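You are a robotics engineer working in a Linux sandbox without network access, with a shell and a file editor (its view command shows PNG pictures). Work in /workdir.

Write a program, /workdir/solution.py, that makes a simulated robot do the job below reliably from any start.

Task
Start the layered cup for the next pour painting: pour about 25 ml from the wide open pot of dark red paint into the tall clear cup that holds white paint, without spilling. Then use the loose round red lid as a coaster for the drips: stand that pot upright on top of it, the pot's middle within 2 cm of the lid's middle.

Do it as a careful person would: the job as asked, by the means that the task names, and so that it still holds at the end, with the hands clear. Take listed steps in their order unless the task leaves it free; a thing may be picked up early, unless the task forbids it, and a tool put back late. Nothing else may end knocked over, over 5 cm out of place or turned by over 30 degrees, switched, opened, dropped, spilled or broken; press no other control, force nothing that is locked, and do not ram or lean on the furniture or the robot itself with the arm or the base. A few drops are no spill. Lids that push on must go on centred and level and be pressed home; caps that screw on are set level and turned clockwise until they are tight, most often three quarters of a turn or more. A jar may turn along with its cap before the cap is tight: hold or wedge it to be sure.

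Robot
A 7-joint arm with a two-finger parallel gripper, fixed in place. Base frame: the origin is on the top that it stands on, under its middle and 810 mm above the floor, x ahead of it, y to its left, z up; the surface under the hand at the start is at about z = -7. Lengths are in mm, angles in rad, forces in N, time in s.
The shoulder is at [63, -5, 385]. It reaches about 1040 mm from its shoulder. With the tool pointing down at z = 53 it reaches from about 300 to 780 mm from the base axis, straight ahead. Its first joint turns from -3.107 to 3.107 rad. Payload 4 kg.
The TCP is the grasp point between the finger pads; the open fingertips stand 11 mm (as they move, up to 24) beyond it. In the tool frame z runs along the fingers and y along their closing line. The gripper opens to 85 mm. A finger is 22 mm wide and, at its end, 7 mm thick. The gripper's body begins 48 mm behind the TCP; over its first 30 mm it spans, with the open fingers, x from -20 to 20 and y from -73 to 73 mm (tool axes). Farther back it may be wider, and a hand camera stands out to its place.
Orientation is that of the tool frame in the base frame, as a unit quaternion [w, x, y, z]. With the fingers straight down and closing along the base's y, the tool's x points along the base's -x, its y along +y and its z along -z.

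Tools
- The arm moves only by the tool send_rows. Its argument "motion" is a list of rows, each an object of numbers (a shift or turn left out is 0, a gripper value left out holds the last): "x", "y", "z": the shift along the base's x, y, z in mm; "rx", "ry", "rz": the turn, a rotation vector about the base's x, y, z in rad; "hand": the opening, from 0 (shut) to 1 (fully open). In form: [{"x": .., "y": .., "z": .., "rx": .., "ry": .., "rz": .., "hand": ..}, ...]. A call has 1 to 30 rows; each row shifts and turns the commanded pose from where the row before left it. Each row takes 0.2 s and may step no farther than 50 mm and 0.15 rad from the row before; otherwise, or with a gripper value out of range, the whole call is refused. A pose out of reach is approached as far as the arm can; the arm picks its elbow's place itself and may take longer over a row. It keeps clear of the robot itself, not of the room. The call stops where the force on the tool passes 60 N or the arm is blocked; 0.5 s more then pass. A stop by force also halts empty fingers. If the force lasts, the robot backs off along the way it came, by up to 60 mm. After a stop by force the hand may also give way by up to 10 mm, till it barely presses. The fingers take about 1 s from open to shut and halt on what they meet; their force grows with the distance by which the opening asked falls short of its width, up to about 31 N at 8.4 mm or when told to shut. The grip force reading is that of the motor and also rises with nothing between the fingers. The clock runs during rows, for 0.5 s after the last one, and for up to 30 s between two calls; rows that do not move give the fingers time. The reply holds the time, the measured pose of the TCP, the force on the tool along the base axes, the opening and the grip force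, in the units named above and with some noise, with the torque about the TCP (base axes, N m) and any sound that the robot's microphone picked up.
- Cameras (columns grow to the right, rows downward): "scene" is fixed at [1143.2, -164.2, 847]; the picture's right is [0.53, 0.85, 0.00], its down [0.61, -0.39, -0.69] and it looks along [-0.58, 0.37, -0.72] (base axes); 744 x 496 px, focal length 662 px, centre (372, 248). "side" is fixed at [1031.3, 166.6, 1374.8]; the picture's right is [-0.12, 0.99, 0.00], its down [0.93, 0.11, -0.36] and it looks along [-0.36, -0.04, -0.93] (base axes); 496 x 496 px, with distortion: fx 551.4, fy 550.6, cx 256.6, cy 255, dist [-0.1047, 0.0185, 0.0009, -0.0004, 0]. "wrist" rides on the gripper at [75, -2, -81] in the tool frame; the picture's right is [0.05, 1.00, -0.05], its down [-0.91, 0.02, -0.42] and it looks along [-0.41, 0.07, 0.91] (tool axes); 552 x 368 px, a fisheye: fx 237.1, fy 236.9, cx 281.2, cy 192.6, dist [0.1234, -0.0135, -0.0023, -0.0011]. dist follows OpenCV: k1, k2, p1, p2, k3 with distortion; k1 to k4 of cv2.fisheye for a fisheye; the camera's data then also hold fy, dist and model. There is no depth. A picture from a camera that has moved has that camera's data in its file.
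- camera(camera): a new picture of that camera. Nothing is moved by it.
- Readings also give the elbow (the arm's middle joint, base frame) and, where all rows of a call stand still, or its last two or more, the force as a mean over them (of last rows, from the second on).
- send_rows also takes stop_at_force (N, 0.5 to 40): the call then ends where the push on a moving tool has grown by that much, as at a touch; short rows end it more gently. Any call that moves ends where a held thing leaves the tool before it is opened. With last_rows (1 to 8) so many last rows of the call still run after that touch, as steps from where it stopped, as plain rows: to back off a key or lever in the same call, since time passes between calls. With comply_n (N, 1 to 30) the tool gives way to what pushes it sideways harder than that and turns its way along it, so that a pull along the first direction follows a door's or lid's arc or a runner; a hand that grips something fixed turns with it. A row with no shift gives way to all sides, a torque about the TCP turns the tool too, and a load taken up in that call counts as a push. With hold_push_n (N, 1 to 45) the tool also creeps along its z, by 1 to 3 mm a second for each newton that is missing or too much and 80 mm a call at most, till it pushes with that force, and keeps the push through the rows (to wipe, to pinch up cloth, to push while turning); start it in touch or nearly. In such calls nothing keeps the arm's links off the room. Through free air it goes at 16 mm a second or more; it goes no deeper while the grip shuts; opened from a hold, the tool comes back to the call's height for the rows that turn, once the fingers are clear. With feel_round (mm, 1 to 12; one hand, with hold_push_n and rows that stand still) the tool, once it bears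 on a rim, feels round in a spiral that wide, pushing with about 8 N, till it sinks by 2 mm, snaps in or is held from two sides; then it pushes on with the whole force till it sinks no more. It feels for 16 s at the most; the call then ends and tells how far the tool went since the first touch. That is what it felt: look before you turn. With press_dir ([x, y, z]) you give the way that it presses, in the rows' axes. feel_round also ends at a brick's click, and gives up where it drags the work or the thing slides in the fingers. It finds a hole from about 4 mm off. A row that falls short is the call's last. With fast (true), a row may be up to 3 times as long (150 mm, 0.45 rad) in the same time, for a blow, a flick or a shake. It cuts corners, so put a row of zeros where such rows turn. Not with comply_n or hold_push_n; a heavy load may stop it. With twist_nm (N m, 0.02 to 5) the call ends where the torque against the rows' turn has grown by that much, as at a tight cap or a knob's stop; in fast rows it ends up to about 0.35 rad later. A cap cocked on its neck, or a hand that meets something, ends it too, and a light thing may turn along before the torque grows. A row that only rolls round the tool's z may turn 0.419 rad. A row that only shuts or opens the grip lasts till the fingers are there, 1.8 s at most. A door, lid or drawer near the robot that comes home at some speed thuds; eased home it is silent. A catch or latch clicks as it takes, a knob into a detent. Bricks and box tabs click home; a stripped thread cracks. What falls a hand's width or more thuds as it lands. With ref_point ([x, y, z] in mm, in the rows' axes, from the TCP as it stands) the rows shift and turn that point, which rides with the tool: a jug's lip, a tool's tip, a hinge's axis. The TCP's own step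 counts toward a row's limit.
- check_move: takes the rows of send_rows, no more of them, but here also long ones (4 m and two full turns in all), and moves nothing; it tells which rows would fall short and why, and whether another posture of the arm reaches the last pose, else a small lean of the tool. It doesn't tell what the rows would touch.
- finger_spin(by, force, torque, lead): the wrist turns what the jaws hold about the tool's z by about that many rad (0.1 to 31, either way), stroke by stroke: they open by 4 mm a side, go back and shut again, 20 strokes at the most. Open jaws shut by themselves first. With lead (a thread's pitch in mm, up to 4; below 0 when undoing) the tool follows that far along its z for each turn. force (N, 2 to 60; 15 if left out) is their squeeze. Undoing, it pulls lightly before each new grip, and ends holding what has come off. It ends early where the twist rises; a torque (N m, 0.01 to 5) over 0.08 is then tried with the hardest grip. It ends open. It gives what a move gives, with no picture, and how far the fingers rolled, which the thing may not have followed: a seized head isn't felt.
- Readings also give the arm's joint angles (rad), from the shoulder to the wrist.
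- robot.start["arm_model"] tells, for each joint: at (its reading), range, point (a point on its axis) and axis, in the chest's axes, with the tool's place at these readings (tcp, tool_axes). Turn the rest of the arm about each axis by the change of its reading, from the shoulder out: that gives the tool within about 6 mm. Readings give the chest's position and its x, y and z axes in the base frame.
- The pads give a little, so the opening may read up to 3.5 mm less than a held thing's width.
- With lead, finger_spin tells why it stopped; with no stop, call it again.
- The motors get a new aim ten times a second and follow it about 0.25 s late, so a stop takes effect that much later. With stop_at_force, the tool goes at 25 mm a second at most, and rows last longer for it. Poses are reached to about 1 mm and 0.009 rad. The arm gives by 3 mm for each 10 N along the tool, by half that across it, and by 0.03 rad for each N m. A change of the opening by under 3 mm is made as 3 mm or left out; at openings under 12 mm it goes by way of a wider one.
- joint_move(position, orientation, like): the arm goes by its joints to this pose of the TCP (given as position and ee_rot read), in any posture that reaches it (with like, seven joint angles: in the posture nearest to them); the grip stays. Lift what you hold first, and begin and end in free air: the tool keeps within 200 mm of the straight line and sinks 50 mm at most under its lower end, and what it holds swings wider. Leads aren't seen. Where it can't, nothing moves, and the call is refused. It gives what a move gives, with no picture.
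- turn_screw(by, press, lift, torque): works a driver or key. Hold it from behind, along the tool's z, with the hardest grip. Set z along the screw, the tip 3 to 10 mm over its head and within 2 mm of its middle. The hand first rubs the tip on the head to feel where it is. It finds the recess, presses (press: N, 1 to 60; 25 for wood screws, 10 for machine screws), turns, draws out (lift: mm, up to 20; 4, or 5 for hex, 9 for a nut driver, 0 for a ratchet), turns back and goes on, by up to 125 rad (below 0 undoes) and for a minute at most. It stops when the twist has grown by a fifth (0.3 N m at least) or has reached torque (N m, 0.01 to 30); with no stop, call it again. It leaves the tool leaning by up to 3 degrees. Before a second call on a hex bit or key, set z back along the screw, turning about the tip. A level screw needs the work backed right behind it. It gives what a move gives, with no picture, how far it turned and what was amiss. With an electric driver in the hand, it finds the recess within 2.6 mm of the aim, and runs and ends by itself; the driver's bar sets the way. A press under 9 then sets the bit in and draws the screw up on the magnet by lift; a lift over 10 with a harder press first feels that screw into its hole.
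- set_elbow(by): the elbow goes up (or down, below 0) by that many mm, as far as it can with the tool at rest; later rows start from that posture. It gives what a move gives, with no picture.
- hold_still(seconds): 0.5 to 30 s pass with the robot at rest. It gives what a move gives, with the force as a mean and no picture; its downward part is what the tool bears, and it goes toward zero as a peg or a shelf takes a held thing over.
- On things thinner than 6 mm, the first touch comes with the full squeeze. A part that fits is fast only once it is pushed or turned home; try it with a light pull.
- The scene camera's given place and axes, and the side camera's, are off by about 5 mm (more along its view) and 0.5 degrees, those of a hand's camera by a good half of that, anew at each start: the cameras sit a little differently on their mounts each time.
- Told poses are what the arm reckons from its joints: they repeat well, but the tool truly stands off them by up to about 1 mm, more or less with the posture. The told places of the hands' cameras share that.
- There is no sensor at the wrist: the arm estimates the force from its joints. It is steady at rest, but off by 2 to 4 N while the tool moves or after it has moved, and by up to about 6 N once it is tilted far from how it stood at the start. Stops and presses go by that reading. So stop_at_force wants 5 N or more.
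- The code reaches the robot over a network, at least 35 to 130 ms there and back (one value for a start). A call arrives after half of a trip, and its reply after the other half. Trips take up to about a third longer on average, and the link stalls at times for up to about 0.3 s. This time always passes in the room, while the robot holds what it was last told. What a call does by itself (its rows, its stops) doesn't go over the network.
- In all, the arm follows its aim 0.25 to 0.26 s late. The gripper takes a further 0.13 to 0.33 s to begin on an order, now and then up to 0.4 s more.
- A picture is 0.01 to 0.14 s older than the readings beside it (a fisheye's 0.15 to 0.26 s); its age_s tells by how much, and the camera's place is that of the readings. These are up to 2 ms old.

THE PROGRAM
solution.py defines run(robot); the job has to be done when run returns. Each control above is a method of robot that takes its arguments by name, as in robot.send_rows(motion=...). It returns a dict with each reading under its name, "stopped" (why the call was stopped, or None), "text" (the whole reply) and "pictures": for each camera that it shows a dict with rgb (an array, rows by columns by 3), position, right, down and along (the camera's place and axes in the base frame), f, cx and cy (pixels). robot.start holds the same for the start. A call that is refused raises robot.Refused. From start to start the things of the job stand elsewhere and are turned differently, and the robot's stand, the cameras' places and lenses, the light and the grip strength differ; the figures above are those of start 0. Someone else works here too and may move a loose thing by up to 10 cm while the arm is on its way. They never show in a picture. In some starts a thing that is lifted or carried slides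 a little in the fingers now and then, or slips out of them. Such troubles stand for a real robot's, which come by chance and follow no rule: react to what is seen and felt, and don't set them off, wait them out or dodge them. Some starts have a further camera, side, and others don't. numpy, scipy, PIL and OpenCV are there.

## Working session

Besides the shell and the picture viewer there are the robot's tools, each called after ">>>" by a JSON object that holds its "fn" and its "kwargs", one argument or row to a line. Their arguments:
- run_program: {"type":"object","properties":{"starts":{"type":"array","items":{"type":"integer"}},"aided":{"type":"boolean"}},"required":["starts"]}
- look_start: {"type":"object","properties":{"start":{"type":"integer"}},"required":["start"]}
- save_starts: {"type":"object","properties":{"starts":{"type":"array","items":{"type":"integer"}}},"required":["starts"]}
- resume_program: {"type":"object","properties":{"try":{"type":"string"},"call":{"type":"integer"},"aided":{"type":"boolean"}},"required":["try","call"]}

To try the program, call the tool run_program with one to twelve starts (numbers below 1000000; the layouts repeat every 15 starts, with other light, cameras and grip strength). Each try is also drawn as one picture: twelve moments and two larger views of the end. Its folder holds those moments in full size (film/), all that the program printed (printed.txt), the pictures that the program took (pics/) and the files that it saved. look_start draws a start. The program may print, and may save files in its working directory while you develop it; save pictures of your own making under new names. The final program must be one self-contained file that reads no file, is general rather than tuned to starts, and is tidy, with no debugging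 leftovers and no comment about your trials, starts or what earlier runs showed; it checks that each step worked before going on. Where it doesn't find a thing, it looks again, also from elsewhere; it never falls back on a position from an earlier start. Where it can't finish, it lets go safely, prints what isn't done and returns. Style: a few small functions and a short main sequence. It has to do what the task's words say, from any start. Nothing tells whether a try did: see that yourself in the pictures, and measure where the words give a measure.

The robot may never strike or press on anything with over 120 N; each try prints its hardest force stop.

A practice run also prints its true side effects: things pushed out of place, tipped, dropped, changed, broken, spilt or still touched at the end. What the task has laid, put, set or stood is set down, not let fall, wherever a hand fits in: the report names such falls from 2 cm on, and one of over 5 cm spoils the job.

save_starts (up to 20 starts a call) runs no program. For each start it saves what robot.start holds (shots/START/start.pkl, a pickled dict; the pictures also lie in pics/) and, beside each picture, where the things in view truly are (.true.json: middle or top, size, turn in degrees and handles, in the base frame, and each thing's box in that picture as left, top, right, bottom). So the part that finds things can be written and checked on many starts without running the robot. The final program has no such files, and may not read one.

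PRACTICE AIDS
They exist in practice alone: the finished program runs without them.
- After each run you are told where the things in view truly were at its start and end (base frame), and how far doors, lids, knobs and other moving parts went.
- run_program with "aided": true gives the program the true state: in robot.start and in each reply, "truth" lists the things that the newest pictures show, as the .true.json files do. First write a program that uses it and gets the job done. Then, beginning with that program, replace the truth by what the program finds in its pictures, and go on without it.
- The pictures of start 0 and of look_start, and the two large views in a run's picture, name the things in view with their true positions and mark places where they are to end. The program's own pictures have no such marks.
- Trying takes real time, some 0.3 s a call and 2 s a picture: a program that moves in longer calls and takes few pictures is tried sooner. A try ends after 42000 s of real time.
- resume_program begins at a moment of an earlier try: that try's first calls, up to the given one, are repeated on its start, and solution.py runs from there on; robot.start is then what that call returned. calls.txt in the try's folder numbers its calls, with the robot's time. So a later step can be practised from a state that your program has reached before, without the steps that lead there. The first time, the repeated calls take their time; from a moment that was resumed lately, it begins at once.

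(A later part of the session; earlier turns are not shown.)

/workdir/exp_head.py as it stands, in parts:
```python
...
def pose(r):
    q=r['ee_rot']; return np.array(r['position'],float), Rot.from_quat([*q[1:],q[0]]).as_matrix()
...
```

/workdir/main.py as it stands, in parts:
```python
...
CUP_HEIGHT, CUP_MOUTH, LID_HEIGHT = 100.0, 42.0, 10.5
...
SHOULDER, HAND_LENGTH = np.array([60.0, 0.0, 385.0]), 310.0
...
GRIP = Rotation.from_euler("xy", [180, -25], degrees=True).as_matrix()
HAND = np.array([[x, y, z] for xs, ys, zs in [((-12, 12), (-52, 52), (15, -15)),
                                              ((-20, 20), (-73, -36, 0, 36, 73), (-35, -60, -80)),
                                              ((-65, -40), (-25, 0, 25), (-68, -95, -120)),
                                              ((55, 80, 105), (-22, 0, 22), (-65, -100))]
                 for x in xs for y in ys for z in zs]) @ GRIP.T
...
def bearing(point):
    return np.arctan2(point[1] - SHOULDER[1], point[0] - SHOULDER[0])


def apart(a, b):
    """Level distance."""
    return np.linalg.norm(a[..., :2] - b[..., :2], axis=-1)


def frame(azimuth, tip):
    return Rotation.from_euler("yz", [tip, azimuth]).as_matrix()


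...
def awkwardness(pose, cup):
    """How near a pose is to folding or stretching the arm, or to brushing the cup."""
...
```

View /workdir/v/a.png

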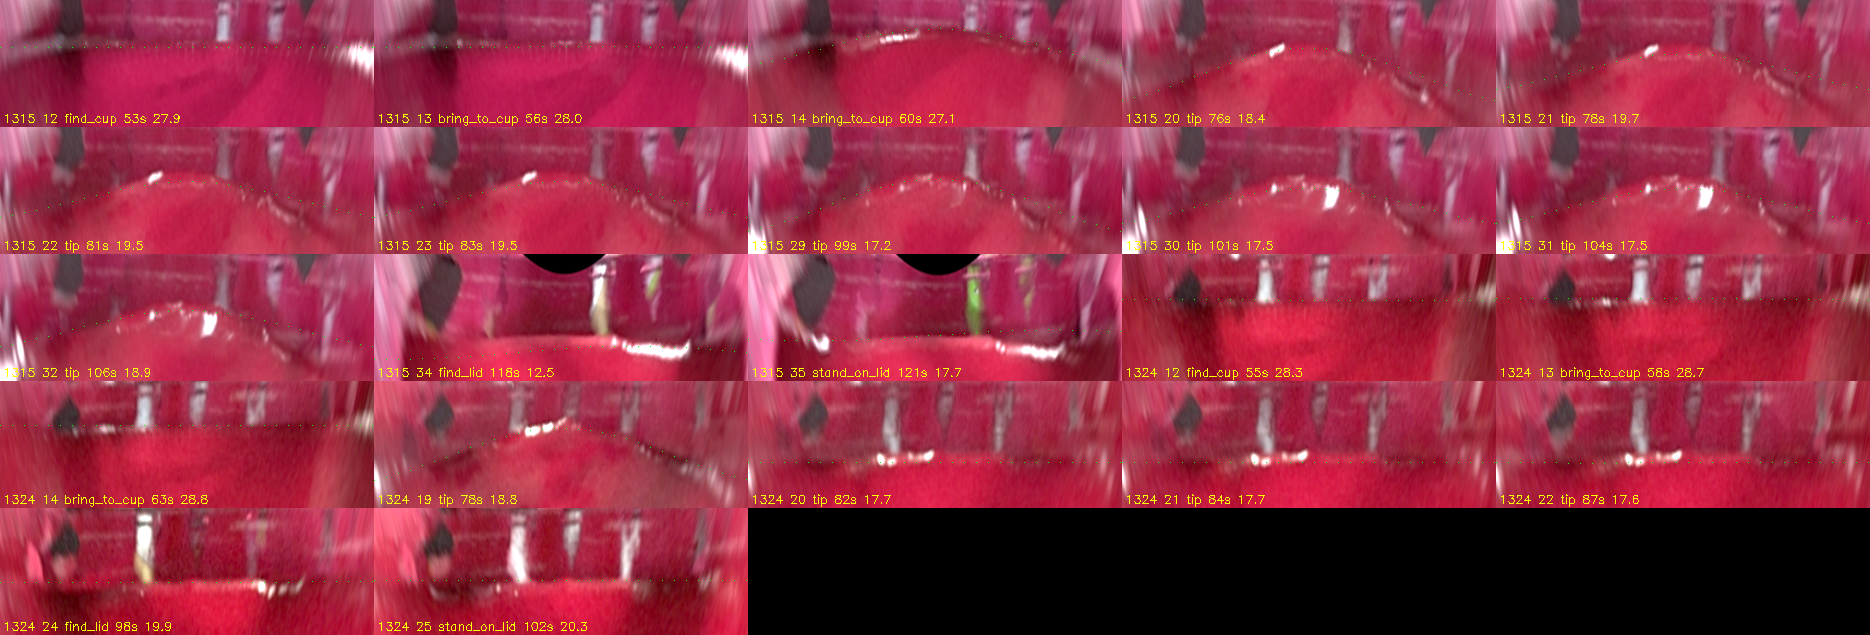

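```bash
cd /workdir && cat main.py
```

```text
"""Pour about 25 ml of red paint into the cup of white paint, then stand the pot on its lid.

Things are found by matching their round outlines in the pictures. The hand camera also tells
how the pot sits in the fingers and how much paint is in it. Units: mm, rad, ml, s.
"""
import cv2
import numpy as np
from scipy import ndimage
from scipy.spatial.transform import Rotation

UP = np.array([0.0, 0.0, 1.0])

# The things, as rings of (radius, height above the foot). Of the clear cup, its paint is matched.
PROFILES = {"pot": np.array([[25.8, 0.5], [32.7, 37.0], [32.0, 41.7]]),
            "lid": np.array([[35.0, 0.0], [35.0, 10.5]]),
            "cup": np.array([[31.0, 1.5], [36.5, 56.0]])}
POT_COLLAR, POT_HEIGHT, POT_MOUTH = 38.0, 42.0, 31.0
CUP_HEIGHT, CUP_MOUTH, LID_HEIGHT = 100.0, 42.0, 10.5
TABLE = -6.0                      # rough height of the table, where a search begins

AMOUNT, SHORTFALL = 25.0, 4.0     # a pour that falls shorter than this is topped up
WALL_FILM = 2.5                   # paint that stays on the pot's walls
# The tilt of the pot, and the depth of paint that is left once the flow has died down.
TILTS, DEPTHS_LEFT = np.radians([66, 48, 30]), [8.0, 17.6, 28.0]
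TILT_PER_ML = 0.009               # for topping up

SHOULDER, HAND_LENGTH = np.array([60.0, 0.0, 385.0]), 310.0
GRIP_HEIGHT, TRAVEL_HEIGHT = 27.0, 205.0
# The tool's axes with the pot upright: the fingers lean, so that the hand camera looks into it.
GRIP = Rotation.from_euler("xy", [180, -25], degrees=True).as_matrix()
HAND = np.array([[x, y, z] for xs, ys, zs in [((-12, 12), (-52, 52), (15, -15)),
                                              ((-20, 20), (-73, -36, 0, 36, 73), (-35, -60, -80)),
                                              ((-65, -40), (-25, 0, 25), (-68, -95, -120)),
                                              ((55, 80, 105), (-22, 0, 22), (-65, -100))]
                 for x in xs for y in ys for z in zs]) @ GRIP.T
# A hold is the pot's pose in the hand: the middle of its collar from the TCP, its roll and pitch.
FRESH_HOLD = np.array([1.0, 0.0, POT_COLLAR - GRIP_HEIGHT, 0.0, 0.0])
HOLD_LIMITS = np.array([11.0, 9.0, 13.0, 0.14, 0.14])   # beyond these, the pot is taken anew


class Setback(Exception):
    """A step did not work out and has to be begun again."""


def check(condition, complaint):
    if not condition:
        raise Setback(complaint)


# ---------------------------------------------------------------- geometry

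def heading(angle):
    return np.stack([np.cos(angle), np.sin(angle), np.zeros_like(angle)], -1)


def bearing(point):
    return np.arctan2(point[1] - SHOULDER[1], point[0] - SHOULDER[0])


def apart(a, b):
    """Level distance."""
    return np.linalg.norm(a[..., :2] - b[..., :2], axis=-1)


def frame(azimuth, tip):
    return Rotation.from_euler("yz", [tip, azimuth]).as_matrix()


def put(points, feet, axes):
    """Curves of a body, placed once for each foot and set of axes."""
    return feet[:, None, None] + points @ axes.transpose(0, 2, 1)[:, None]


def pot_poses(holds, tcp, hand):
    """Feet and axes of the pot for these holds, with the hand's frame at tcp."""
    axes = hand @ Rotation.from_euler("xy", holds[:, 3:]).as_matrix()
    return tcp + holds[:, :3] @ hand.T - POT_COLLAR * axes[:, :, 2], axes


def hand_pose(hold, place, azimuth, tilt=0.0, point=(0, 0, 0)):
    """The pose (x, y, z, azimuth, tip) that brings a point of the tilted pot to a place."""
    feet, axes = pot_poses(hold[None], 0, frame(azimuth, tilt - hold[4]))
    return np.r_[place - feet[0] - axes[0] @ point, azimuth, tilt - hold[4]]


def awkwardness(pose, cup):
    """How near a pose is to folding or stretching the arm, or to brushing the cup."""
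    hand = frame(*pose[3:])
    span = np.linalg.norm(pose[:3] - HAND_LENGTH * hand @ GRIP[:, 2] - SHOULDER)
    gap = np.inf
    if cup is not None:
        points = pose[:3] + HAND @ hand.T
        gap = np.maximum(apart(points, cup) - CUP_MOUTH, points[:, 2] - cup[2] - CUP_HEIGHT).min()
    if gap < 4 or not 280 < span < 732:
        return np.inf
    return max(0, 30 - gap) / 6 + max(0, 380 - span) / 50


def inner_radius(height):
    return np.minimum(24.9 + 0.17 * height, 30.7)


def volume(depth):
    return np.pi * (inner_radius(np.linspace(0, depth, 50)) ** 2).mean() * depth / 1000


def depth_of(paint):
    depths = np.arange(1.0, POT_HEIGHT)
    return np.interp(paint, [volume(depth) for depth in depths], depths)


# ---------------------------------------------------------------- vision

def sample(image, pixels):
    """The image's values at pixels that are given as column + 1j * row."""
    grid = pixels.astype(np.complex64).view(np.float32).reshape(len(pixels), -1, 2)
    return cv2.remap(image, grid, None, cv2.INTER_LINEAR).reshape(*pixels.shape, -1)


class View:
    """One picture, which scores poses of the things by how well they fit its edges."""

    def __init__(self, picture):
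        self.camera, self.edge_maps = picture, {}
        self.eye = np.array(picture["position"], float)
        self.axes = np.array([picture[key] for key in ("right", "down", "along")], float).T
        white = 1.25 * np.percentile(picture["rgb"][::4, ::4], 70, axis=(0, 1)) + 1
        self.rgb = (picture["rgb"] / white).astype(np.float32)

    def project(self, points):
        camera, terms = self.camera, self.camera.get("dist")
        x, y, z = ((points - self.eye).reshape(-1, 3) @ self.axes).T.astype(np.float32)
        off_axis = np.hypot(x, y) + 1e-6
        radius = np.arctan2(off_axis, z)
        if camera.get("model") != "fisheye":
            radius = np.tan(np.minimum(radius, 0.9))
            terms = [] if terms is None else [terms[0], terms[1], terms[4]]
        scale = radius * np.polyval(np.float32([*terms[::-1], 1]), radius ** 2) / off_axis
        column = camera["cx"] - 0.5 + camera["f"] * scale * x
        row = camera["cy"] - 0.5 + camera.get("fy", camera["f"]) * scale * y
        return (column + 1j * row).reshape(points.shape[:-1])

    def edges(self, name, blur):
        """Vectors out of what is bright (the cup) or red, about 1 long on the crest of an edge."""
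        if (name, blur) not in self.edge_maps:
            shade = self.rgb[..., 0] - (0 if name == "cup" else self.rgb[..., 1])
            slope = np.dstack(np.gradient(cv2.GaussianBlur(shade, (0, 0), blur))[::-1])
            steep = np.linalg.norm(slope, axis=-1)
            crest = ndimage.maximum_filter(steep, 2 * round(2 * blur) + 1)
            self.edge_maps[name, blur] = -slope / ((steep + crest) / 2 + 0.012 / blur)[..., None]
        return self.edge_maps[name, blur]

    def outline(self, name, feet, axes=np.eye(3)[None], blur=1.0, count=48):
        """For each pose, the share of the thing's outline that lies on an edge."""
        radii, heights = PROFILES[name].T[:, :, None]
        ways = heading(np.arange(count) * 2 * np.pi / count)
        eye = (np.linalg.inv(axes) @ (self.eye - feet)[..., None])[..., 0]
        inward = ((eye @ ways.T)[:, None] - radii) / (eye[:, None, 2:] - heights)
        pixels = self.project(put(radii[..., None] * ways + heights[..., None] * UP, feet, axes))
        normals = 1j * (np.roll(pixels, -1, -1) - np.roll(pixels, 1, -1))
        edges = sample(self.edges(name, blur), pixels)
        fit = (edges[..., 0] * normals.real + edges[..., 1] * normals.imag) / (abs(normals) + 1e-6)
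        outermost = np.take_along_axis(fit, inward.argmin(1)[:, None], 1)
        return np.maximum(outermost, 0).mean((1, 2))

    def paint_depth(self, feet, axes, expected):
        """Where the smooth paint meets the far wall of the pot, as a depth at the pot's axis."""
        depths, ways = np.arange(8, 36, 0.1), heading(np.radians(np.arange(76, 285, 4)))
        rise = ways @ axes[0, 2] / axes[0, 2, 2]
        line = depths[:, None]
        for _ in range(3):
            line = depths[:, None] - inner_radius(line) * rise
        heights = line[:, None] + np.array([[0.5], [-0.5], [-5.5], [-6.5]])
        points = inner_radius(heights)[..., None] * ways + heights[..., None] * UP
        image = np.log(cv2.GaussianBlur(self.rgb, (0, 0), 0.6) + 0.12)
        colours = sample(image, self.project(put(points, feet, axes)))
        steps = ((colours[:, ::2] - colours[:, 1::2]) ** 2).sum(-1)
        on_line, below = (steps / (steps + 0.15 ** 2)).mean(-1).T
        doubt = 0 if expected is None else 0.003 * (depths - expected) ** 2
        return depths[np.argmax(on_line - 0.5 * below - doubt)]


def search(score, start, spread):
    """The parameters that score best, by sampling ever closer on ever sharper edges."""
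    random, mean, cov = np.random.default_rng(0), np.array(start, float), np.diag(np.square(spread))
    for blur in [3] * 3 + [2] * 3 + [1] * 8:
        tries = random.multivariate_normal(mean, cov, 320)
        merit = score(tries, blur) - 0.002 * (((tries - start) / spread) ** 2).sum(1)
        best = tries[np.argsort(merit)[-40:]]
        mean, cov = best.mean(0), 0.2 * cov + 0.8 * (best - mean).T @ (best - mean) / len(best)
    return mean, score(mean[None], 1)[0]


def likely_places(views, name, middle=SHOULDER, within=1000):
    """Places on the table where the thing may stand, the likeliest first."""
    steps = np.arange(-within, within, 4.0)
    grid = np.dstack(np.meshgrid(middle[0] + steps, middle[1] + steps, [TABLE]))
    usable = (abs(apart(grid, SHOULDER) - 580) < 420) & (grid[..., 0] > -150)
    total, sharp, looks = np.zeros((3, *usable.shape))
    for view in views:
        seen = usable & (sample(np.ones_like(view.rgb), view.project(grid + 20 * UP))[..., 0] > 0)
        scores = np.zeros(usable.shape)
        for first in range(0, seen.sum(), 8000):
            cells = tuple(np.argwhere(seen)[first:first + 8000].T)
            scores[cells] = view.outline(name, grid[cells], blur=1.2, count=24)
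        total += ndimage.maximum_filter(scores, 11) * seen
        sharp, looks = sharp + scores, looks + seen
    merit = (total + 0.2 * sharp + 0.25) / (1.2 * looks + 0.5) * (looks > 0)
    peaks = (merit == ndimage.maximum_filter(merit, 19)) & (merit > 0.4)
    return list(grid[peaks][np.argsort(-merit[peaks])])


def identify(views, name, guess):
    """The thing's foot, if two close views show it near the guess in its true size, else None."""
    def score(tries, blur):
        axes = tries[:, 3, None, None] * np.eye(3)
        return np.mean([view.outline(name, tries[:, :3], axes, blur) for view in views], 0)

    for place in likely_places(views, name, guess, 130)[:3]:
        found, fit = search(score, [*place, 1], [5, 5, 10, 0.04])
        if fit > 0.55 and abs(found[3] - 1) < 0.06 and abs(found[2] - TABLE) < 22:
            return found[:3]
    return None


def fit_hold(view, tcp, hand, hold):
    """How the pot sits in the hand now, given how it sat, and how well that fits the picture."""
    def score(tries, blur):
        return view.outline("pot", *pot_poses(tries, tcp, hand), blur)

    shifted, fit = search(score, hold, [2, 1.5, 2, 1e-5, 1e-5])
    turned, better = search(score, hold, [3, 1.5, 3, 0.03, 0.07])
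    if fit > max(0.55, better - 0.06) and np.linalg.norm((shifted - hold)[:3]) < 2:
        return hold, fit
    if better < 0.62:
        rough, _ = search(score, hold - [0, 0, 10, 0, 0], [6, 2, 12, 0.02, 0.04])
        sunk, best = search(score, rough, [3, 1.5, 3, 0.03, 0.07])
        if best > better + 0.1:
            turned, better = sunk, best
    return (turned if better > 0.4 else hold), better


# ---------------------------------------------------------------- motion

class Arm:
    """Moves the hand through poses of (x, y, z, azimuth, tip)."""

    def __init__(self, robot):
        self.robot, self.state = robot, robot.start
        if self.state["joint angles"][1] < 0:
            self.face_forward()
        self.aim = np.r_[self.position, bearing(self.position) + self.state["joint angles"][6], 0]
        self.aim_here()

    @property
    def position(self):
        return np.array(self.state["position"], float)

    @property
    def hand(self):
        return Rotation.from_quat(np.roll(self.state["ee_rot"], -1)).as_matrix() @ GRIP.T

    def face_forward(self):
        """Leave a posture in which the arm reaches back over its shoulder."""
        azimuth = bearing(self.position)
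        down = Rotation.from_euler("xz", [np.pi, azimuth]).as_quat()
        try:
            self.state = self.robot.joint_move(position=self.position.tolist(),
                                               orientation=np.roll(down, 1).tolist(),
                                               like=[azimuth, 0.4, 0, 1.5, 0, 1.3, 0])
        except self.robot.Refused:
            pass

    def aim_here(self):
        forward, left, up = self.hand.T
        azimuth = np.unwrap([self.aim[3], np.arctan2(-left[0], left[1])])[1]
        self.aim = np.r_[self.position, azimuth, np.arctan2(-forward[2], up[2])]
        self.aim_hand = self.hand

    def rows(self, poses, step, turn):
        """Rows through the poses that start and end gently."""
        way = np.array([self.aim, *poses])
        legs = np.diff(way, axis=0)
        lengths = np.maximum(np.linalg.norm(legs[:, :3], axis=1) / step,
                             np.linalg.norm(legs[:, 3:], axis=1) / turn)
        knots = np.r_[0, np.cumsum(lengths + 1e-6)]
        ramp = np.arange(1, np.ceil(knots[-1]) + 3)
        speeds = np.minimum(np.minimum(ramp, ramp[::-1]), 3)
        rows, place, hand = [], self.aim[:3], self.aim_hand
        for along in np.cumsum(speeds) / speeds.sum() * knots[-1]:
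            pose = np.array([np.interp(along, knots, column) for column in way.T])
            spin = Rotation.from_matrix(frame(*pose[3:]) @ hand.T).as_rotvec()
            change = np.r_[pose[:3] - place, spin].tolist()
            rows.append(dict(zip(("x", "y", "z", "rx", "ry", "rz"), change)))
            place, hand = pose[:3], frame(*pose[3:])
        return rows

    def reaches(self, *poses):
        return "would fall short" not in self.robot.check_move(motion=self.rows(poses, 80, 0.3)[:30])

    def try_move(self, *poses, step=24.0, turn=0.11, **options):
        """Go through the poses; False if the hand was stopped or fell short."""
        rows = self.rows(poses, step, turn)
        for first in range(0, len(rows), 30):
            part = rows[first:first + 30]
            goal = self.position + [sum(row[axis] for row in part) for axis in "xyz"]
            self.state = self.robot.send_rows(motion=part, **options)
            if self.state["stopped"] or np.linalg.norm(self.position - goal) > 8:
                self.aim_here()
                return False
        self.aim, self.aim_hand = poses[-1], frame(*poses[-1][3:])
        return True

    def move(self, *poses, **options):
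        arrived = self.try_move(*poses, **options)
        check(arrived, self.state["stopped"] or "the arm fell short")

    def grip(self, width):
        self.state = self.robot.send_rows(motion=[{"hand": width / 85}, {}])

    def grips_pot(self):
        return 57 < self.state["opening"] < 68

    def wait(self, seconds):
        self.state = self.robot.hold_still(seconds=seconds)

    def look(self, camera="wrist"):
        return View(self.robot.camera(camera=camera)["pictures"][camera])

    def look_from(self, pose, **options):
        self.move(pose, **options)
        self.wait(0.5)
        return self.look()


# ---------------------------------------------------------------- the job

class Job:
    def __init__(self, robot):
        self.arm, self.cameras = Arm(robot), list(robot.start["pictures"])
        self.start_bearing = bearing(self.arm.position)
        views = [View(robot.start["pictures"][name]) for name in self.cameras if name != "wrist"]
        self.leads = {name: likely_places(views, name)[:3] for name in PROFILES}
        self.places = {}             # where each thing was last seen standing
        self.holding, self.held_well, self.hold = False, False, FRESH_HOLD
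        self.depths = []             # readings of the paint's depth since the pot was last tipped
        self.goal_depth = None       # the depth that is to be left; set when the pour begins
        self.extra_tilt, self.flowed_out = 0.0, False

    def plan(self, place, poses_for):
        """The handiest azimuth at which the arm can go through poses_for(azimuth), or None."""
        options = []
        for swing in np.radians(np.arange(-150, 151, 15)):
            azimuth = bearing(place) + swing
            worst = max(awkwardness(pose, self.places.get("cup")) for pose in poses_for(azimuth))
            options.append((worst + abs(swing) + 0.2 * abs(azimuth - self.arm.aim[3]), azimuth))
        for cost, azimuth in sorted(options):
            if np.isfinite(cost) and self.arm.reaches(*poses_for(azimuth)):
                return azimuth
        return None

    def over(self, place, azimuth, height, back=0.0, side=0.0):
        """The pose with the upright pot's foot that high over the place, or short of it."""
        return hand_pose(self.hold, place + frame(azimuth, 0) @ [-back, side, height], azimuth)

    def rise(self):
        x, y, z, azimuth, tip = self.arm.aim
        self.arm.move(np.array([x, y, max(z, TRAVEL_HEIGHT), azimuth, tip]))

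    # Finding things

    def guesses(self, name):
        """Where it was thought to be, then what new pictures show, also with the arm elsewhere."""
        yield from self.leads[name]
        for turn in (None, 0.0, -0.5, 0.5):
            if turn is not None:
                azimuth = self.start_bearing + turn
                pose = self.over(540 * heading(azimuth), azimuth, TRAVEL_HEIGHT + 100)
                if self.arm.reaches(pose):
                    yield from likely_places([self.arm.look_from(pose)], name)[:2]
            views = [self.arm.look(camera) for camera in self.cameras if camera != "wrist"]
            yield from likely_places(views, name)[:2]

    def find(self, name):
        """Visit the likely places until the hand camera makes the thing out."""
        for guess in self.guesses(name):
            def lookouts(azimuth):
                return [self.over(guess, azimuth, TRAVEL_HEIGHT, 110, side) for side in (-45, 45)]

            azimuth = self.plan(guess, lookouts)
            if azimuth is None:
                continue
            views = [self.arm.look_from(pose) for pose in lookouts(azimuth)]
            self.watch_pot(views[-1])
            place = identify(views, name, guess)
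            if place is not None:
                self.places[name], self.leads[name] = place, [place]
                return place
        raise Setback(f"the {name} was not found")

    def confirm(self, name, view, least=0.5):
        """Make sure that the thing is still in its place, and refine that place."""
        place, fit = search(lambda feet, blur: view.outline(name, feet, blur=blur),
                            self.places[name], [4, 4, 3])
        check(fit > least, f"the {name} is not where it was")
        self.places[name] = place
        return place

    def watch_pot(self, view):
        """Follow the held pot and its paint; True if the pot has slid in the fingers."""
        if not self.holding:
            return False
        check(self.arm.grips_pot(), "the pot slipped out")
        hold, fit = fit_hold(view, self.arm.position, self.arm.hand, self.hold)
        slid, self.hold = hold is not self.hold, hold
        self.held_well = fit > 0.4 and (abs(hold - FRESH_HOLD) < HOLD_LIMITS).all()
        feet, axes = pot_poses(hold[None], self.arm.position, self.arm.hand)
        if axes[0, 2, 2] > 0.85 and (self.held_well or self.goal_depth):
            self.depths.append(view.paint_depth(feet, axes, self.goal_depth))
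        return slid

    # Taking the pot and letting it go

    def pick_up(self):
        arm, pot = self.arm, self.find("pot")
        azimuth = self.plan(pot, lambda azimuth: [self.over(pot, azimuth, h) for h in (130, 0)])
        check(azimuth is not None, "the pot is out of reach")
        for height in (130, 50):
            pot = self.confirm("pot", arm.look_from(self.over(pot, azimuth, height)))
        arm.move(self.over(pot, azimuth, 38), self.over(pot, azimuth, 0), step=5, stop_at_force=12)
        arm.grip(54)
        check(arm.grips_pot(), "the fingers missed the pot")
        pot = self.confirm("pot", arm.look())
        self.hold = np.r_[arm.hand.T @ (pot + POT_COLLAR * UP - arm.position), 0, 0]
        self.holding, self.extra_tilt, self.flowed_out = True, 0.0, False
        for height in (35, TRAVEL_HEIGHT):
            self.watch_pot(arm.look_from(self.over(pot, azimuth, height), step=16))
            check(self.held_well, "the pot slid in the fingers")

    def set_down(self, place, azimuth):
        """Lower the pot until it bears on the place, and let go."""
        arm, bottom = self.arm, self.over(place, azimuth, -14)
        arm.move(self.over(place, azimuth, 22), step=15)
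        for force in (6, 9):
            if arm.grips_pot() and arm.position[2] - bottom[2] > 20:
                arm.try_move(bottom, step=2.5, stop_at_force=force)
        self.places["pot"], self.leads["pot"] = place, [place]
        self.let_go()

    def let_go(self):
        self.arm.grip(85)
        self.holding, self.hold = False, FRESH_HOLD
        self.rise()

    def put_back(self):
        place, azimuth = self.places["pot"], self.arm.aim[3]
        if apart(self.arm.position, place) > 30:
            self.rise()
            azimuth = self.plan(place, lambda azimuth: [self.over(place, azimuth, h) for h in (150, 0)])
            check(azimuth is not None, "the pot's place is out of reach")
            self.watch_pot(self.arm.look_from(self.over(place, azimuth, 150)))
        self.set_down(place, azimuth)

    def recover(self, keep_pot=True):
        """After a setback: get the hand up, empty or with the pot held well."""
        self.arm.wait(0.5)
        if not (self.holding and self.arm.grips_pot()):
            self.let_go()
        elif self.held_well and keep_pot:
            self.rise()
        else:
            self.put_back()

    # Pouring

    def over_cup(self, tilt, azimuth=None, back=0.0):
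        """The pose with the pot's lip over the cup.

        The pot tips away from the hand for a near cup and toward it for a far one. The farthest
        cups are reached only with the pot tilted a little."""
        cup, table = self.places["cup"], self.places["pot"][2]
        azimuth = self.arm.aim[3] if azimuth is None else azimuth
        way = 1 if apart(cup, SHOULDER) < 560 else -1
        tilt = max(tilt, np.interp(apart(cup, SHOULDER) - back, [800, 940], [0, 0.42]))
        lip = cup + (8 * way - back) * heading(azimuth)
        lip[2] = table + CUP_HEIGHT + 28 + POT_HEIGHT * np.cos(tilt)
        return hand_pose(self.hold, lip, azimuth, way * tilt, (way * POT_MOUTH, 0, POT_HEIGHT))

    def bring_to_cup(self):
        def way(azimuth):
            return [self.over_cup(0, azimuth, 110), self.over_cup(0, azimuth), self.over_cup(1, azimuth)]

        azimuth = self.plan(self.find("cup"), way)
        check(azimuth is not None, "the cup is out of reach")
        view = self.arm.look_from(way(azimuth)[0])
        self.confirm("cup", view)
        self.watch_pot(view)
        self.watch_pot(self.arm.look_from(self.over_cup(0), step=18))

    def tip(self, tilt):
        """Tip the pot until the flow has died down, or until the pot slides. Then let it drain."""
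        try:
            self.arm.move(*[self.over_cup(part * tilt) for part in (0.3, 0.65, 1)], turn=0.08)
            end, slid = self.arm.state["time_s"] + 5, False
            while self.arm.state["time_s"] < end and not slid:
                self.arm.wait(0.5)
                slid = self.watch_pot(self.arm.look())
            self.flowed_out = not slid
        finally:
            self.arm.try_move(self.over_cup(0.65 * tilt), self.over_cup(0.3), turn=0.13)
        self.arm.wait(4)
        self.watch_pot(self.arm.look())
        self.depths = []
        for _ in range(3):
            self.watch_pot(self.arm.look_from(self.over_cup(0)))

    def missing(self):
        """How much paint has still to be poured."""
        return volume(np.median(self.depths)) - volume(self.goal_depth)

    # The steps

    def survey(self):
        self.find("lid")
        self.find("cup")

    def pour(self):
        if not self.holding:
            self.pick_up()
        self.bring_to_cup()
        for _ in range(5):
            if self.goal_depth and (self.missing() < SHORTFALL or self.extra_tilt > 0.1):
                break
            check(self.held_well, "the pot slid in the fingers")
            if not self.goal_depth:
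                self.goal_depth = depth_of(volume(np.median(self.depths)) - AMOUNT - WALL_FILM)
            if self.flowed_out:
                self.extra_tilt += min(self.missing(), 7) * TILT_PER_ML
            self.tip(np.interp(self.goal_depth, DEPTHS_LEFT, TILTS) + self.extra_tilt)
        print(f"Poured about {AMOUNT - self.missing():.0f} of {AMOUNT:.0f} ml.")

    def stand_on_lid(self):
        if not self.holding:
            self.pick_up()
        self.rise()
        lid = self.find("lid")
        azimuth = self.plan(lid, lambda azimuth: [self.over(lid, azimuth, 120, 80), self.over(lid, azimuth, 0)])
        check(azimuth is not None, "the lid is out of reach")
        view = self.arm.look_from(self.over(lid, azimuth, 120, 80))
        lid = self.confirm("lid", view)
        self.watch_pot(view)
        self.set_down(lid + LID_HEIGHT * UP, azimuth)
        view = self.arm.look_from(self.over(lid, azimuth, 150, 120))
        offset = apart(self.confirm("pot", view, 0.35), self.confirm("lid", view, 0.2))
        check(offset < 14, "the pot stands off the lid's middle")
        print(f"The pot stands on the lid, {offset:.0f} mm from its middle.")


def attempt(job, step):
    """Do a step, beginning it again after a setback. After the last one, let go safely."""
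    for tries_left in reversed(range(6)):
        try:
            step()
            return True
        except (Setback, job.arm.robot.Refused) as setback:
            print(f"Setback: {setback}")
        try:
            job.recover(keep_pot=tries_left > 0)
        except (Setback, job.arm.robot.Refused) as setback:
            print(f"Could not get the hand clear: {setback}")
    return False


def run(robot):
    job = Job(robot)
    if not (attempt(job, job.survey) and attempt(job, job.pour)):
        print("Not done: pouring 25 ml into the cup, and standing the pot on the lid.")
    elif not attempt(job, job.stand_on_lid):
        print("Not done: standing the pot on the lid.")
```

```bash
cd /workdir && cat dev.py && ls && cat cam.py strip.py fk.py
```

```text
import pickle,traceback,sys
np.set_printoptions(suppress=True,linewidth=200,precision=2)
_f=open('log.txt','w');LOG=[];_print=print
def log(*a): _print(*a,file=_f,flush=True)
def print(*a): _print(*a);log('PRINT',*a)
def _wrap(c,n,post):
    o=getattr(c,n)
    def w(self,*a,**k):
        r=o(self,*a,**k);post(self,r,*a,**k);return r
    setattr(c,n,w)
def _tag():
    f=sys._getframe();o=[]
    while f:
        if isinstance(f.f_locals.get('self'),Job) and f.f_code.co_name!='w': o.append(f.f_code.co_name+('_'+f.f_locals['name'] if f.f_code.co_name=='find' else ''))
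        f=f.f_back
    return o[0] if o else ''
def _look(self,camera='wrist',tag=None):
    r=self.robot.camera(camera=camera)
    LOG.append(dict(tag=tag or _tag(),cam=camera,pic=r['pictures'][camera],pose=(self.position,self.hand@GRIP),truth=r.get('truth') or [],t=self.state['time_s']))
    return View(r['pictures'][camera])
Arm.look=_look
_wrap(Arm,'try_move',lambda s,r,*p,**k:log('  move',p[-1],'err',(s.position-p[-1][:3]).round(1),s.state['joint angles'],s.state['opening'],s.state['time_s'],s.state['stopped'] or '','' if r else 'FAILED'))
_wrap(Arm,'reaches',lambda s,r,*p:r or log('  cannot',p[-1]))
_wrap(Job,'plan',lambda s,r,p,f:log('plan',p,None if r is None else round(np.degrees(r-bearing(p)))))
_wrap(Job,'find',lambda s,r,n:log('found',n,r))
_wrap(Job,'confirm',lambda s,r,n,*a:log('confirmed',n,r,round(_last[0],2)))
_last=[0];_search=search
def search(*a):
    r=_search(*a);_last[0]=r[1]
    if len(r[0])==4: log('  identify',r[0],round(r[1],2))
    return r
def _w(s,r,v):
    if s.holding:
        LOG[-1].update(hold=s.hold,slid=r,depth=s.depths[-1] if s.depths else None)
        log('watch',len(LOG)-1,LOG[-1]['tag'],LOG[-1]['t'],s.hold[:3],np.degrees(s.hold[3:]),'SLID' if r else '',s.held_well,np.round(s.depths[-1:],1))
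_wrap(Job,'watch_pot',_w)
_tip=Job.tip
def tip(self,tilt):
    log('TIP',round(np.degrees(tilt),1),'goal',round(self.goal_depth,1),np.array(self.depths));_tip(self,tilt);log('TIPPED',self.flowed_out,np.array(self.depths),'missing',round(self.missing(),1))
Job.tip=tip
_run=run
def run(robot):
    try: _run(robot)
    except Exception: log(traceback.format_exc());raise
    finally:
        for c in robot.start['pictures']:
            if c=='scene':
                r=robot.camera(camera=c);LOG.append(dict(tag='end',cam=c,pic=r['pictures'][c],truth=r.get('truth') or []))
                LOG.append(dict(tag='start',cam=c,pic=robot.start['pictures'][c],truth=robot.start.get('truth') or []))
        pickle.dump(LOG,open('log.pkl','wb'))
cal.py
cal_cup.pkl
cal_lid.pkl
cal_pot.pkl
cam.py
collect.py
collect2.py
dev.py
exp_head.py
fk.py
inhand.pkl
lev.pkl
main.py
main_v1.py
mont.py
mot.py
peaks.pkl
pics
runs
shots
solution.py
start0
strip.py
t1.py
t10.py
t11.py
t12.py
t13.py
t14.py
t15.py
t16.py
t17.py
t18.py
t19.py
t2.py
t20.py
t21.py
t22.py
t23.py
t24.py
t25.py
t3.py
t30.py
t4.py
t5.py
t6.py
t7.py
t8.py
t9.py
tab.py
v
vis.py
vis2.py
import numpy as np, cv2, pickle
from scipy.ndimage import map_coordinates
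from scipy.spatial.transform import Rotation as Rot
np.set_printoptions(precision=2,suppress=True,linewidth=200)
def project(pic,P):
    d=np.asarray(P,float)-pic['position']
    x,y,z=d@pic['right'],d@pic['down'],d@pic['along']
    k=pic.get('dist')
    if pic.get('model')=='fisheye':
        r=np.hypot(x,y)+1e-9;t=np.arctan2(r,z)
        s=t*(1+k[0]*t**2+k[1]*t**4+k[2]*t**6+k[3]*t**8)/r;x,y=x*s,y*s
    else:
        x,y=x/z,y/z
        if k is not None:
            r2=x*x+y*y;s=1+k[0]*r2+k[1]*r2**2+k[4]*r2**3
            x,y=x*s+2*k[2]*x*y+k[3]*(r2+2*x*x),y*s+k[2]*(r2+2*y*y)+2*k[3]*x*y
    return np.stack([pic['cx']-.5+pic['f']*x,pic['cy']-.5+pic.get('fy',pic['f'])*y],-1)
def warp(pic,P,interp=cv2.INTER_CUBIC):
    uv=project(pic,P).astype(np.float32)
    return cv2.remap(pic['rgb'],uv[...,0],uv[...,1],interp)
def tr(e,n): return next((t for t in e['truth'] if t['name']==n),None)
POT,CUP,LID='crimson paint pot','white paint cup','crimson paint lid'
import glob,json
def shots():
    for i in sorted(int(p.split('/')[1]) for p in glob.glob('shots/*')):
        s=pickle.load(open(f'shots/{i}/start.pkl','rb'));T={}
        for f in glob.glob(f'shots/{i}/pics/*.true.json'):
            for t in json.load(open(f))['things']:
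                T.setdefault(t['name'],t).setdefault('boxes',{})[f.split('_')[-1].split('.')[0]]=t.get('box')
        yield i,s,T
def foot(t): return np.r_[t['centre'][:2],t['foot_top_z'][0]]
def logs(pat):
    for f in sorted(glob.glob(f'runs/{pat}/log.pkl')): yield f.split('/')[1],pickle.load(open(f,'rb'))
def get(L,tag,cam='wrist'): return [e for e in L if e['tag']==tag and e['cam']==cam]
from cam import logs,warp;from main import *;import sys;from mont import mont
ims=[]
for r,L in logs(sys.argv[1]):
    for j,e in enumerate(L):
        if 'hold' not in e or (len(sys.argv)>2 and j not in eval(sys.argv[2])): continue
        f,ax=pot_poses(e['hold'][None],e['pose'][0],e['pose'][1]@GRIP.T)
        if ax[0,2,2]<.85 or e['depth'] is None: continue
        W=heading(np.radians(np.arange(40,320,.75)));z=np.arange(42,4,-.3)[:,None]+0*W[:,0]
        im=warp(e['pic'],put((inner_radius(z)[...,None]*W+z[...,None]*UP),f,ax)[0]).astype(float)
        im=(255*(im/np.median(im[...,0])/1.7).clip(0,1)**.8).astype('uint8')[...,::-1].copy()
        l=e['depth'];rise=W@ax[0,2]/ax[0,2,2]
        for _ in range(3): l=e['depth']-inner_radius(l)*rise
        for k in range(0,len(W),12): im[int(np.clip(round((42-l[k])/.3),0,len(z)-1)),k]=(0,255,0)
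        cv2.putText(im,f"{r[1:3]}{r[9:]} {j} {e['tag']} {e['t']:.0f}s {e['depth']:.1f}",(3,122),0,.4,(0,255,255));ims.append(im)
mont(ims,5,'v/a.png')
from cam import *
M=pickle.load(open('shots/4/start.pkl','rb'));AM=M['arm_model'];CH=np.array(M['chest position'])
import re
def fk(q):
    P=np.array(AM['point']+[AM['tcp']],float);A=np.array(AM['axis'],float)
    for j in range(7):
        R=Rot.from_rotvec(A[j]*(q[j]-AM['at'][j]));P[j+1:]=P[j]+R.apply(P[j+1:]-P[j])
        if j<6: A[j+1:]=R.apply(A[j+1:])
    return P+CH
def post(q):
    P=fk(q)[[1,3,4,5,7]];S=np.concatenate([np.linspace(a,b,20) for a,b in zip(P,P[1:])]);d=np.hypot(S[:,0]+56,S[:,1]-169)
    return d.min(),S[d.argmin()]
if __name__=='__main__':
    import sys
    for f in sorted(glob.glob(f'runs/{sys.argv[1]}/log.txt')):
        Q=[eval(m) for m in re.findall(r'\] (\[[-0-9., ]+,[-0-9., ]+\])',open(f).read())]
        D=[post(q) for q in Q];print(f[5:-8],[int(d) for d,_ in D if d<175],min(D,key=lambda x:x[0])[1].round(),'J4max',max(q[3] for q in Q),'J7',max(abs(q[6]) for q in Q),'J6min',min(abs(q[5]) for q in Q))
```

```bash
cd /workdir && python - <<'E'
s=open('main.py').read()
old=s[s.index('def awkwardness'):s.index('def inner_radius')]
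new='''def awkwardness(pose, cup):
    """How near a pose is to folding, stretching or swinging back the arm, or to the cup."""
    hand = frame(*pose[3:])
    wrist = pose[:3] - HAND_LENGTH * hand @ GRIP[:, 2]
    span, gap = np.linalg.norm(wrist - SHOULDER), np.inf
    if cup is not None:
        points = pose[:3] + HAND @ hand.T
        gap = np.maximum(apart(points, cup) - CUP_MOUTH, points[:, 2] - cup[2] - CUP_HEIGHT).min()
    if gap < 4 or not 280 < span < 732:
        return np.inf
    return max(0, 30 - gap) / 6 + max(0, 380 - span) / 50 + 2 * max(0, bearing(wrist) - 0.45)


'''
s=s.replace(old,new)
open('main.py','w').write(s)
E
cat main.py dev.py > solution.py; ls runs | tail; cat runs/013_start19/log.txt | grep -E 'plan|FAILED'
```

```text
011_start2
011_start3
011_start5
011_start6
012_start19
012_start9
013_start15
013_start18
013_start19
013_start24
plan [632. 480.  -6.] 0
plan [180. 200.  -6.] -105
plan [388. 300.  -6.] -75
plan [385.26 309.51   0.24] -45
plan [180.09 208.57  -0.34] -105
plan [180.14 208.51  -2.52] -90
  move [158.59 220.26 205.    -0.52   0.  ] err [  0.3  -2.2 -32. ] [1.566, 0.494, -0.068, 2.374, 0.689, 0.648, -2.786] 63.3 89.9 stopped in row 4: the arm was blocked (arm near the robot's body); the commanded pose is now the measured one FAILED
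plan [625.86 487.18  -0.1 ] 0
plan [626.59 486.89  -0.58] 0
  move [626.27 485.99  22.67   0.71   0.  ] err [-0.5  1.6 13.8] [0.504, 1.258, -0.463, 1.136, 0.916, 0.482, -0.616] 63.3 112.1 stopped in row 13: the force on the tool changed by as much as was asked; the commanded pose now lies on the row's line, as far along as the tool got FAILED
```

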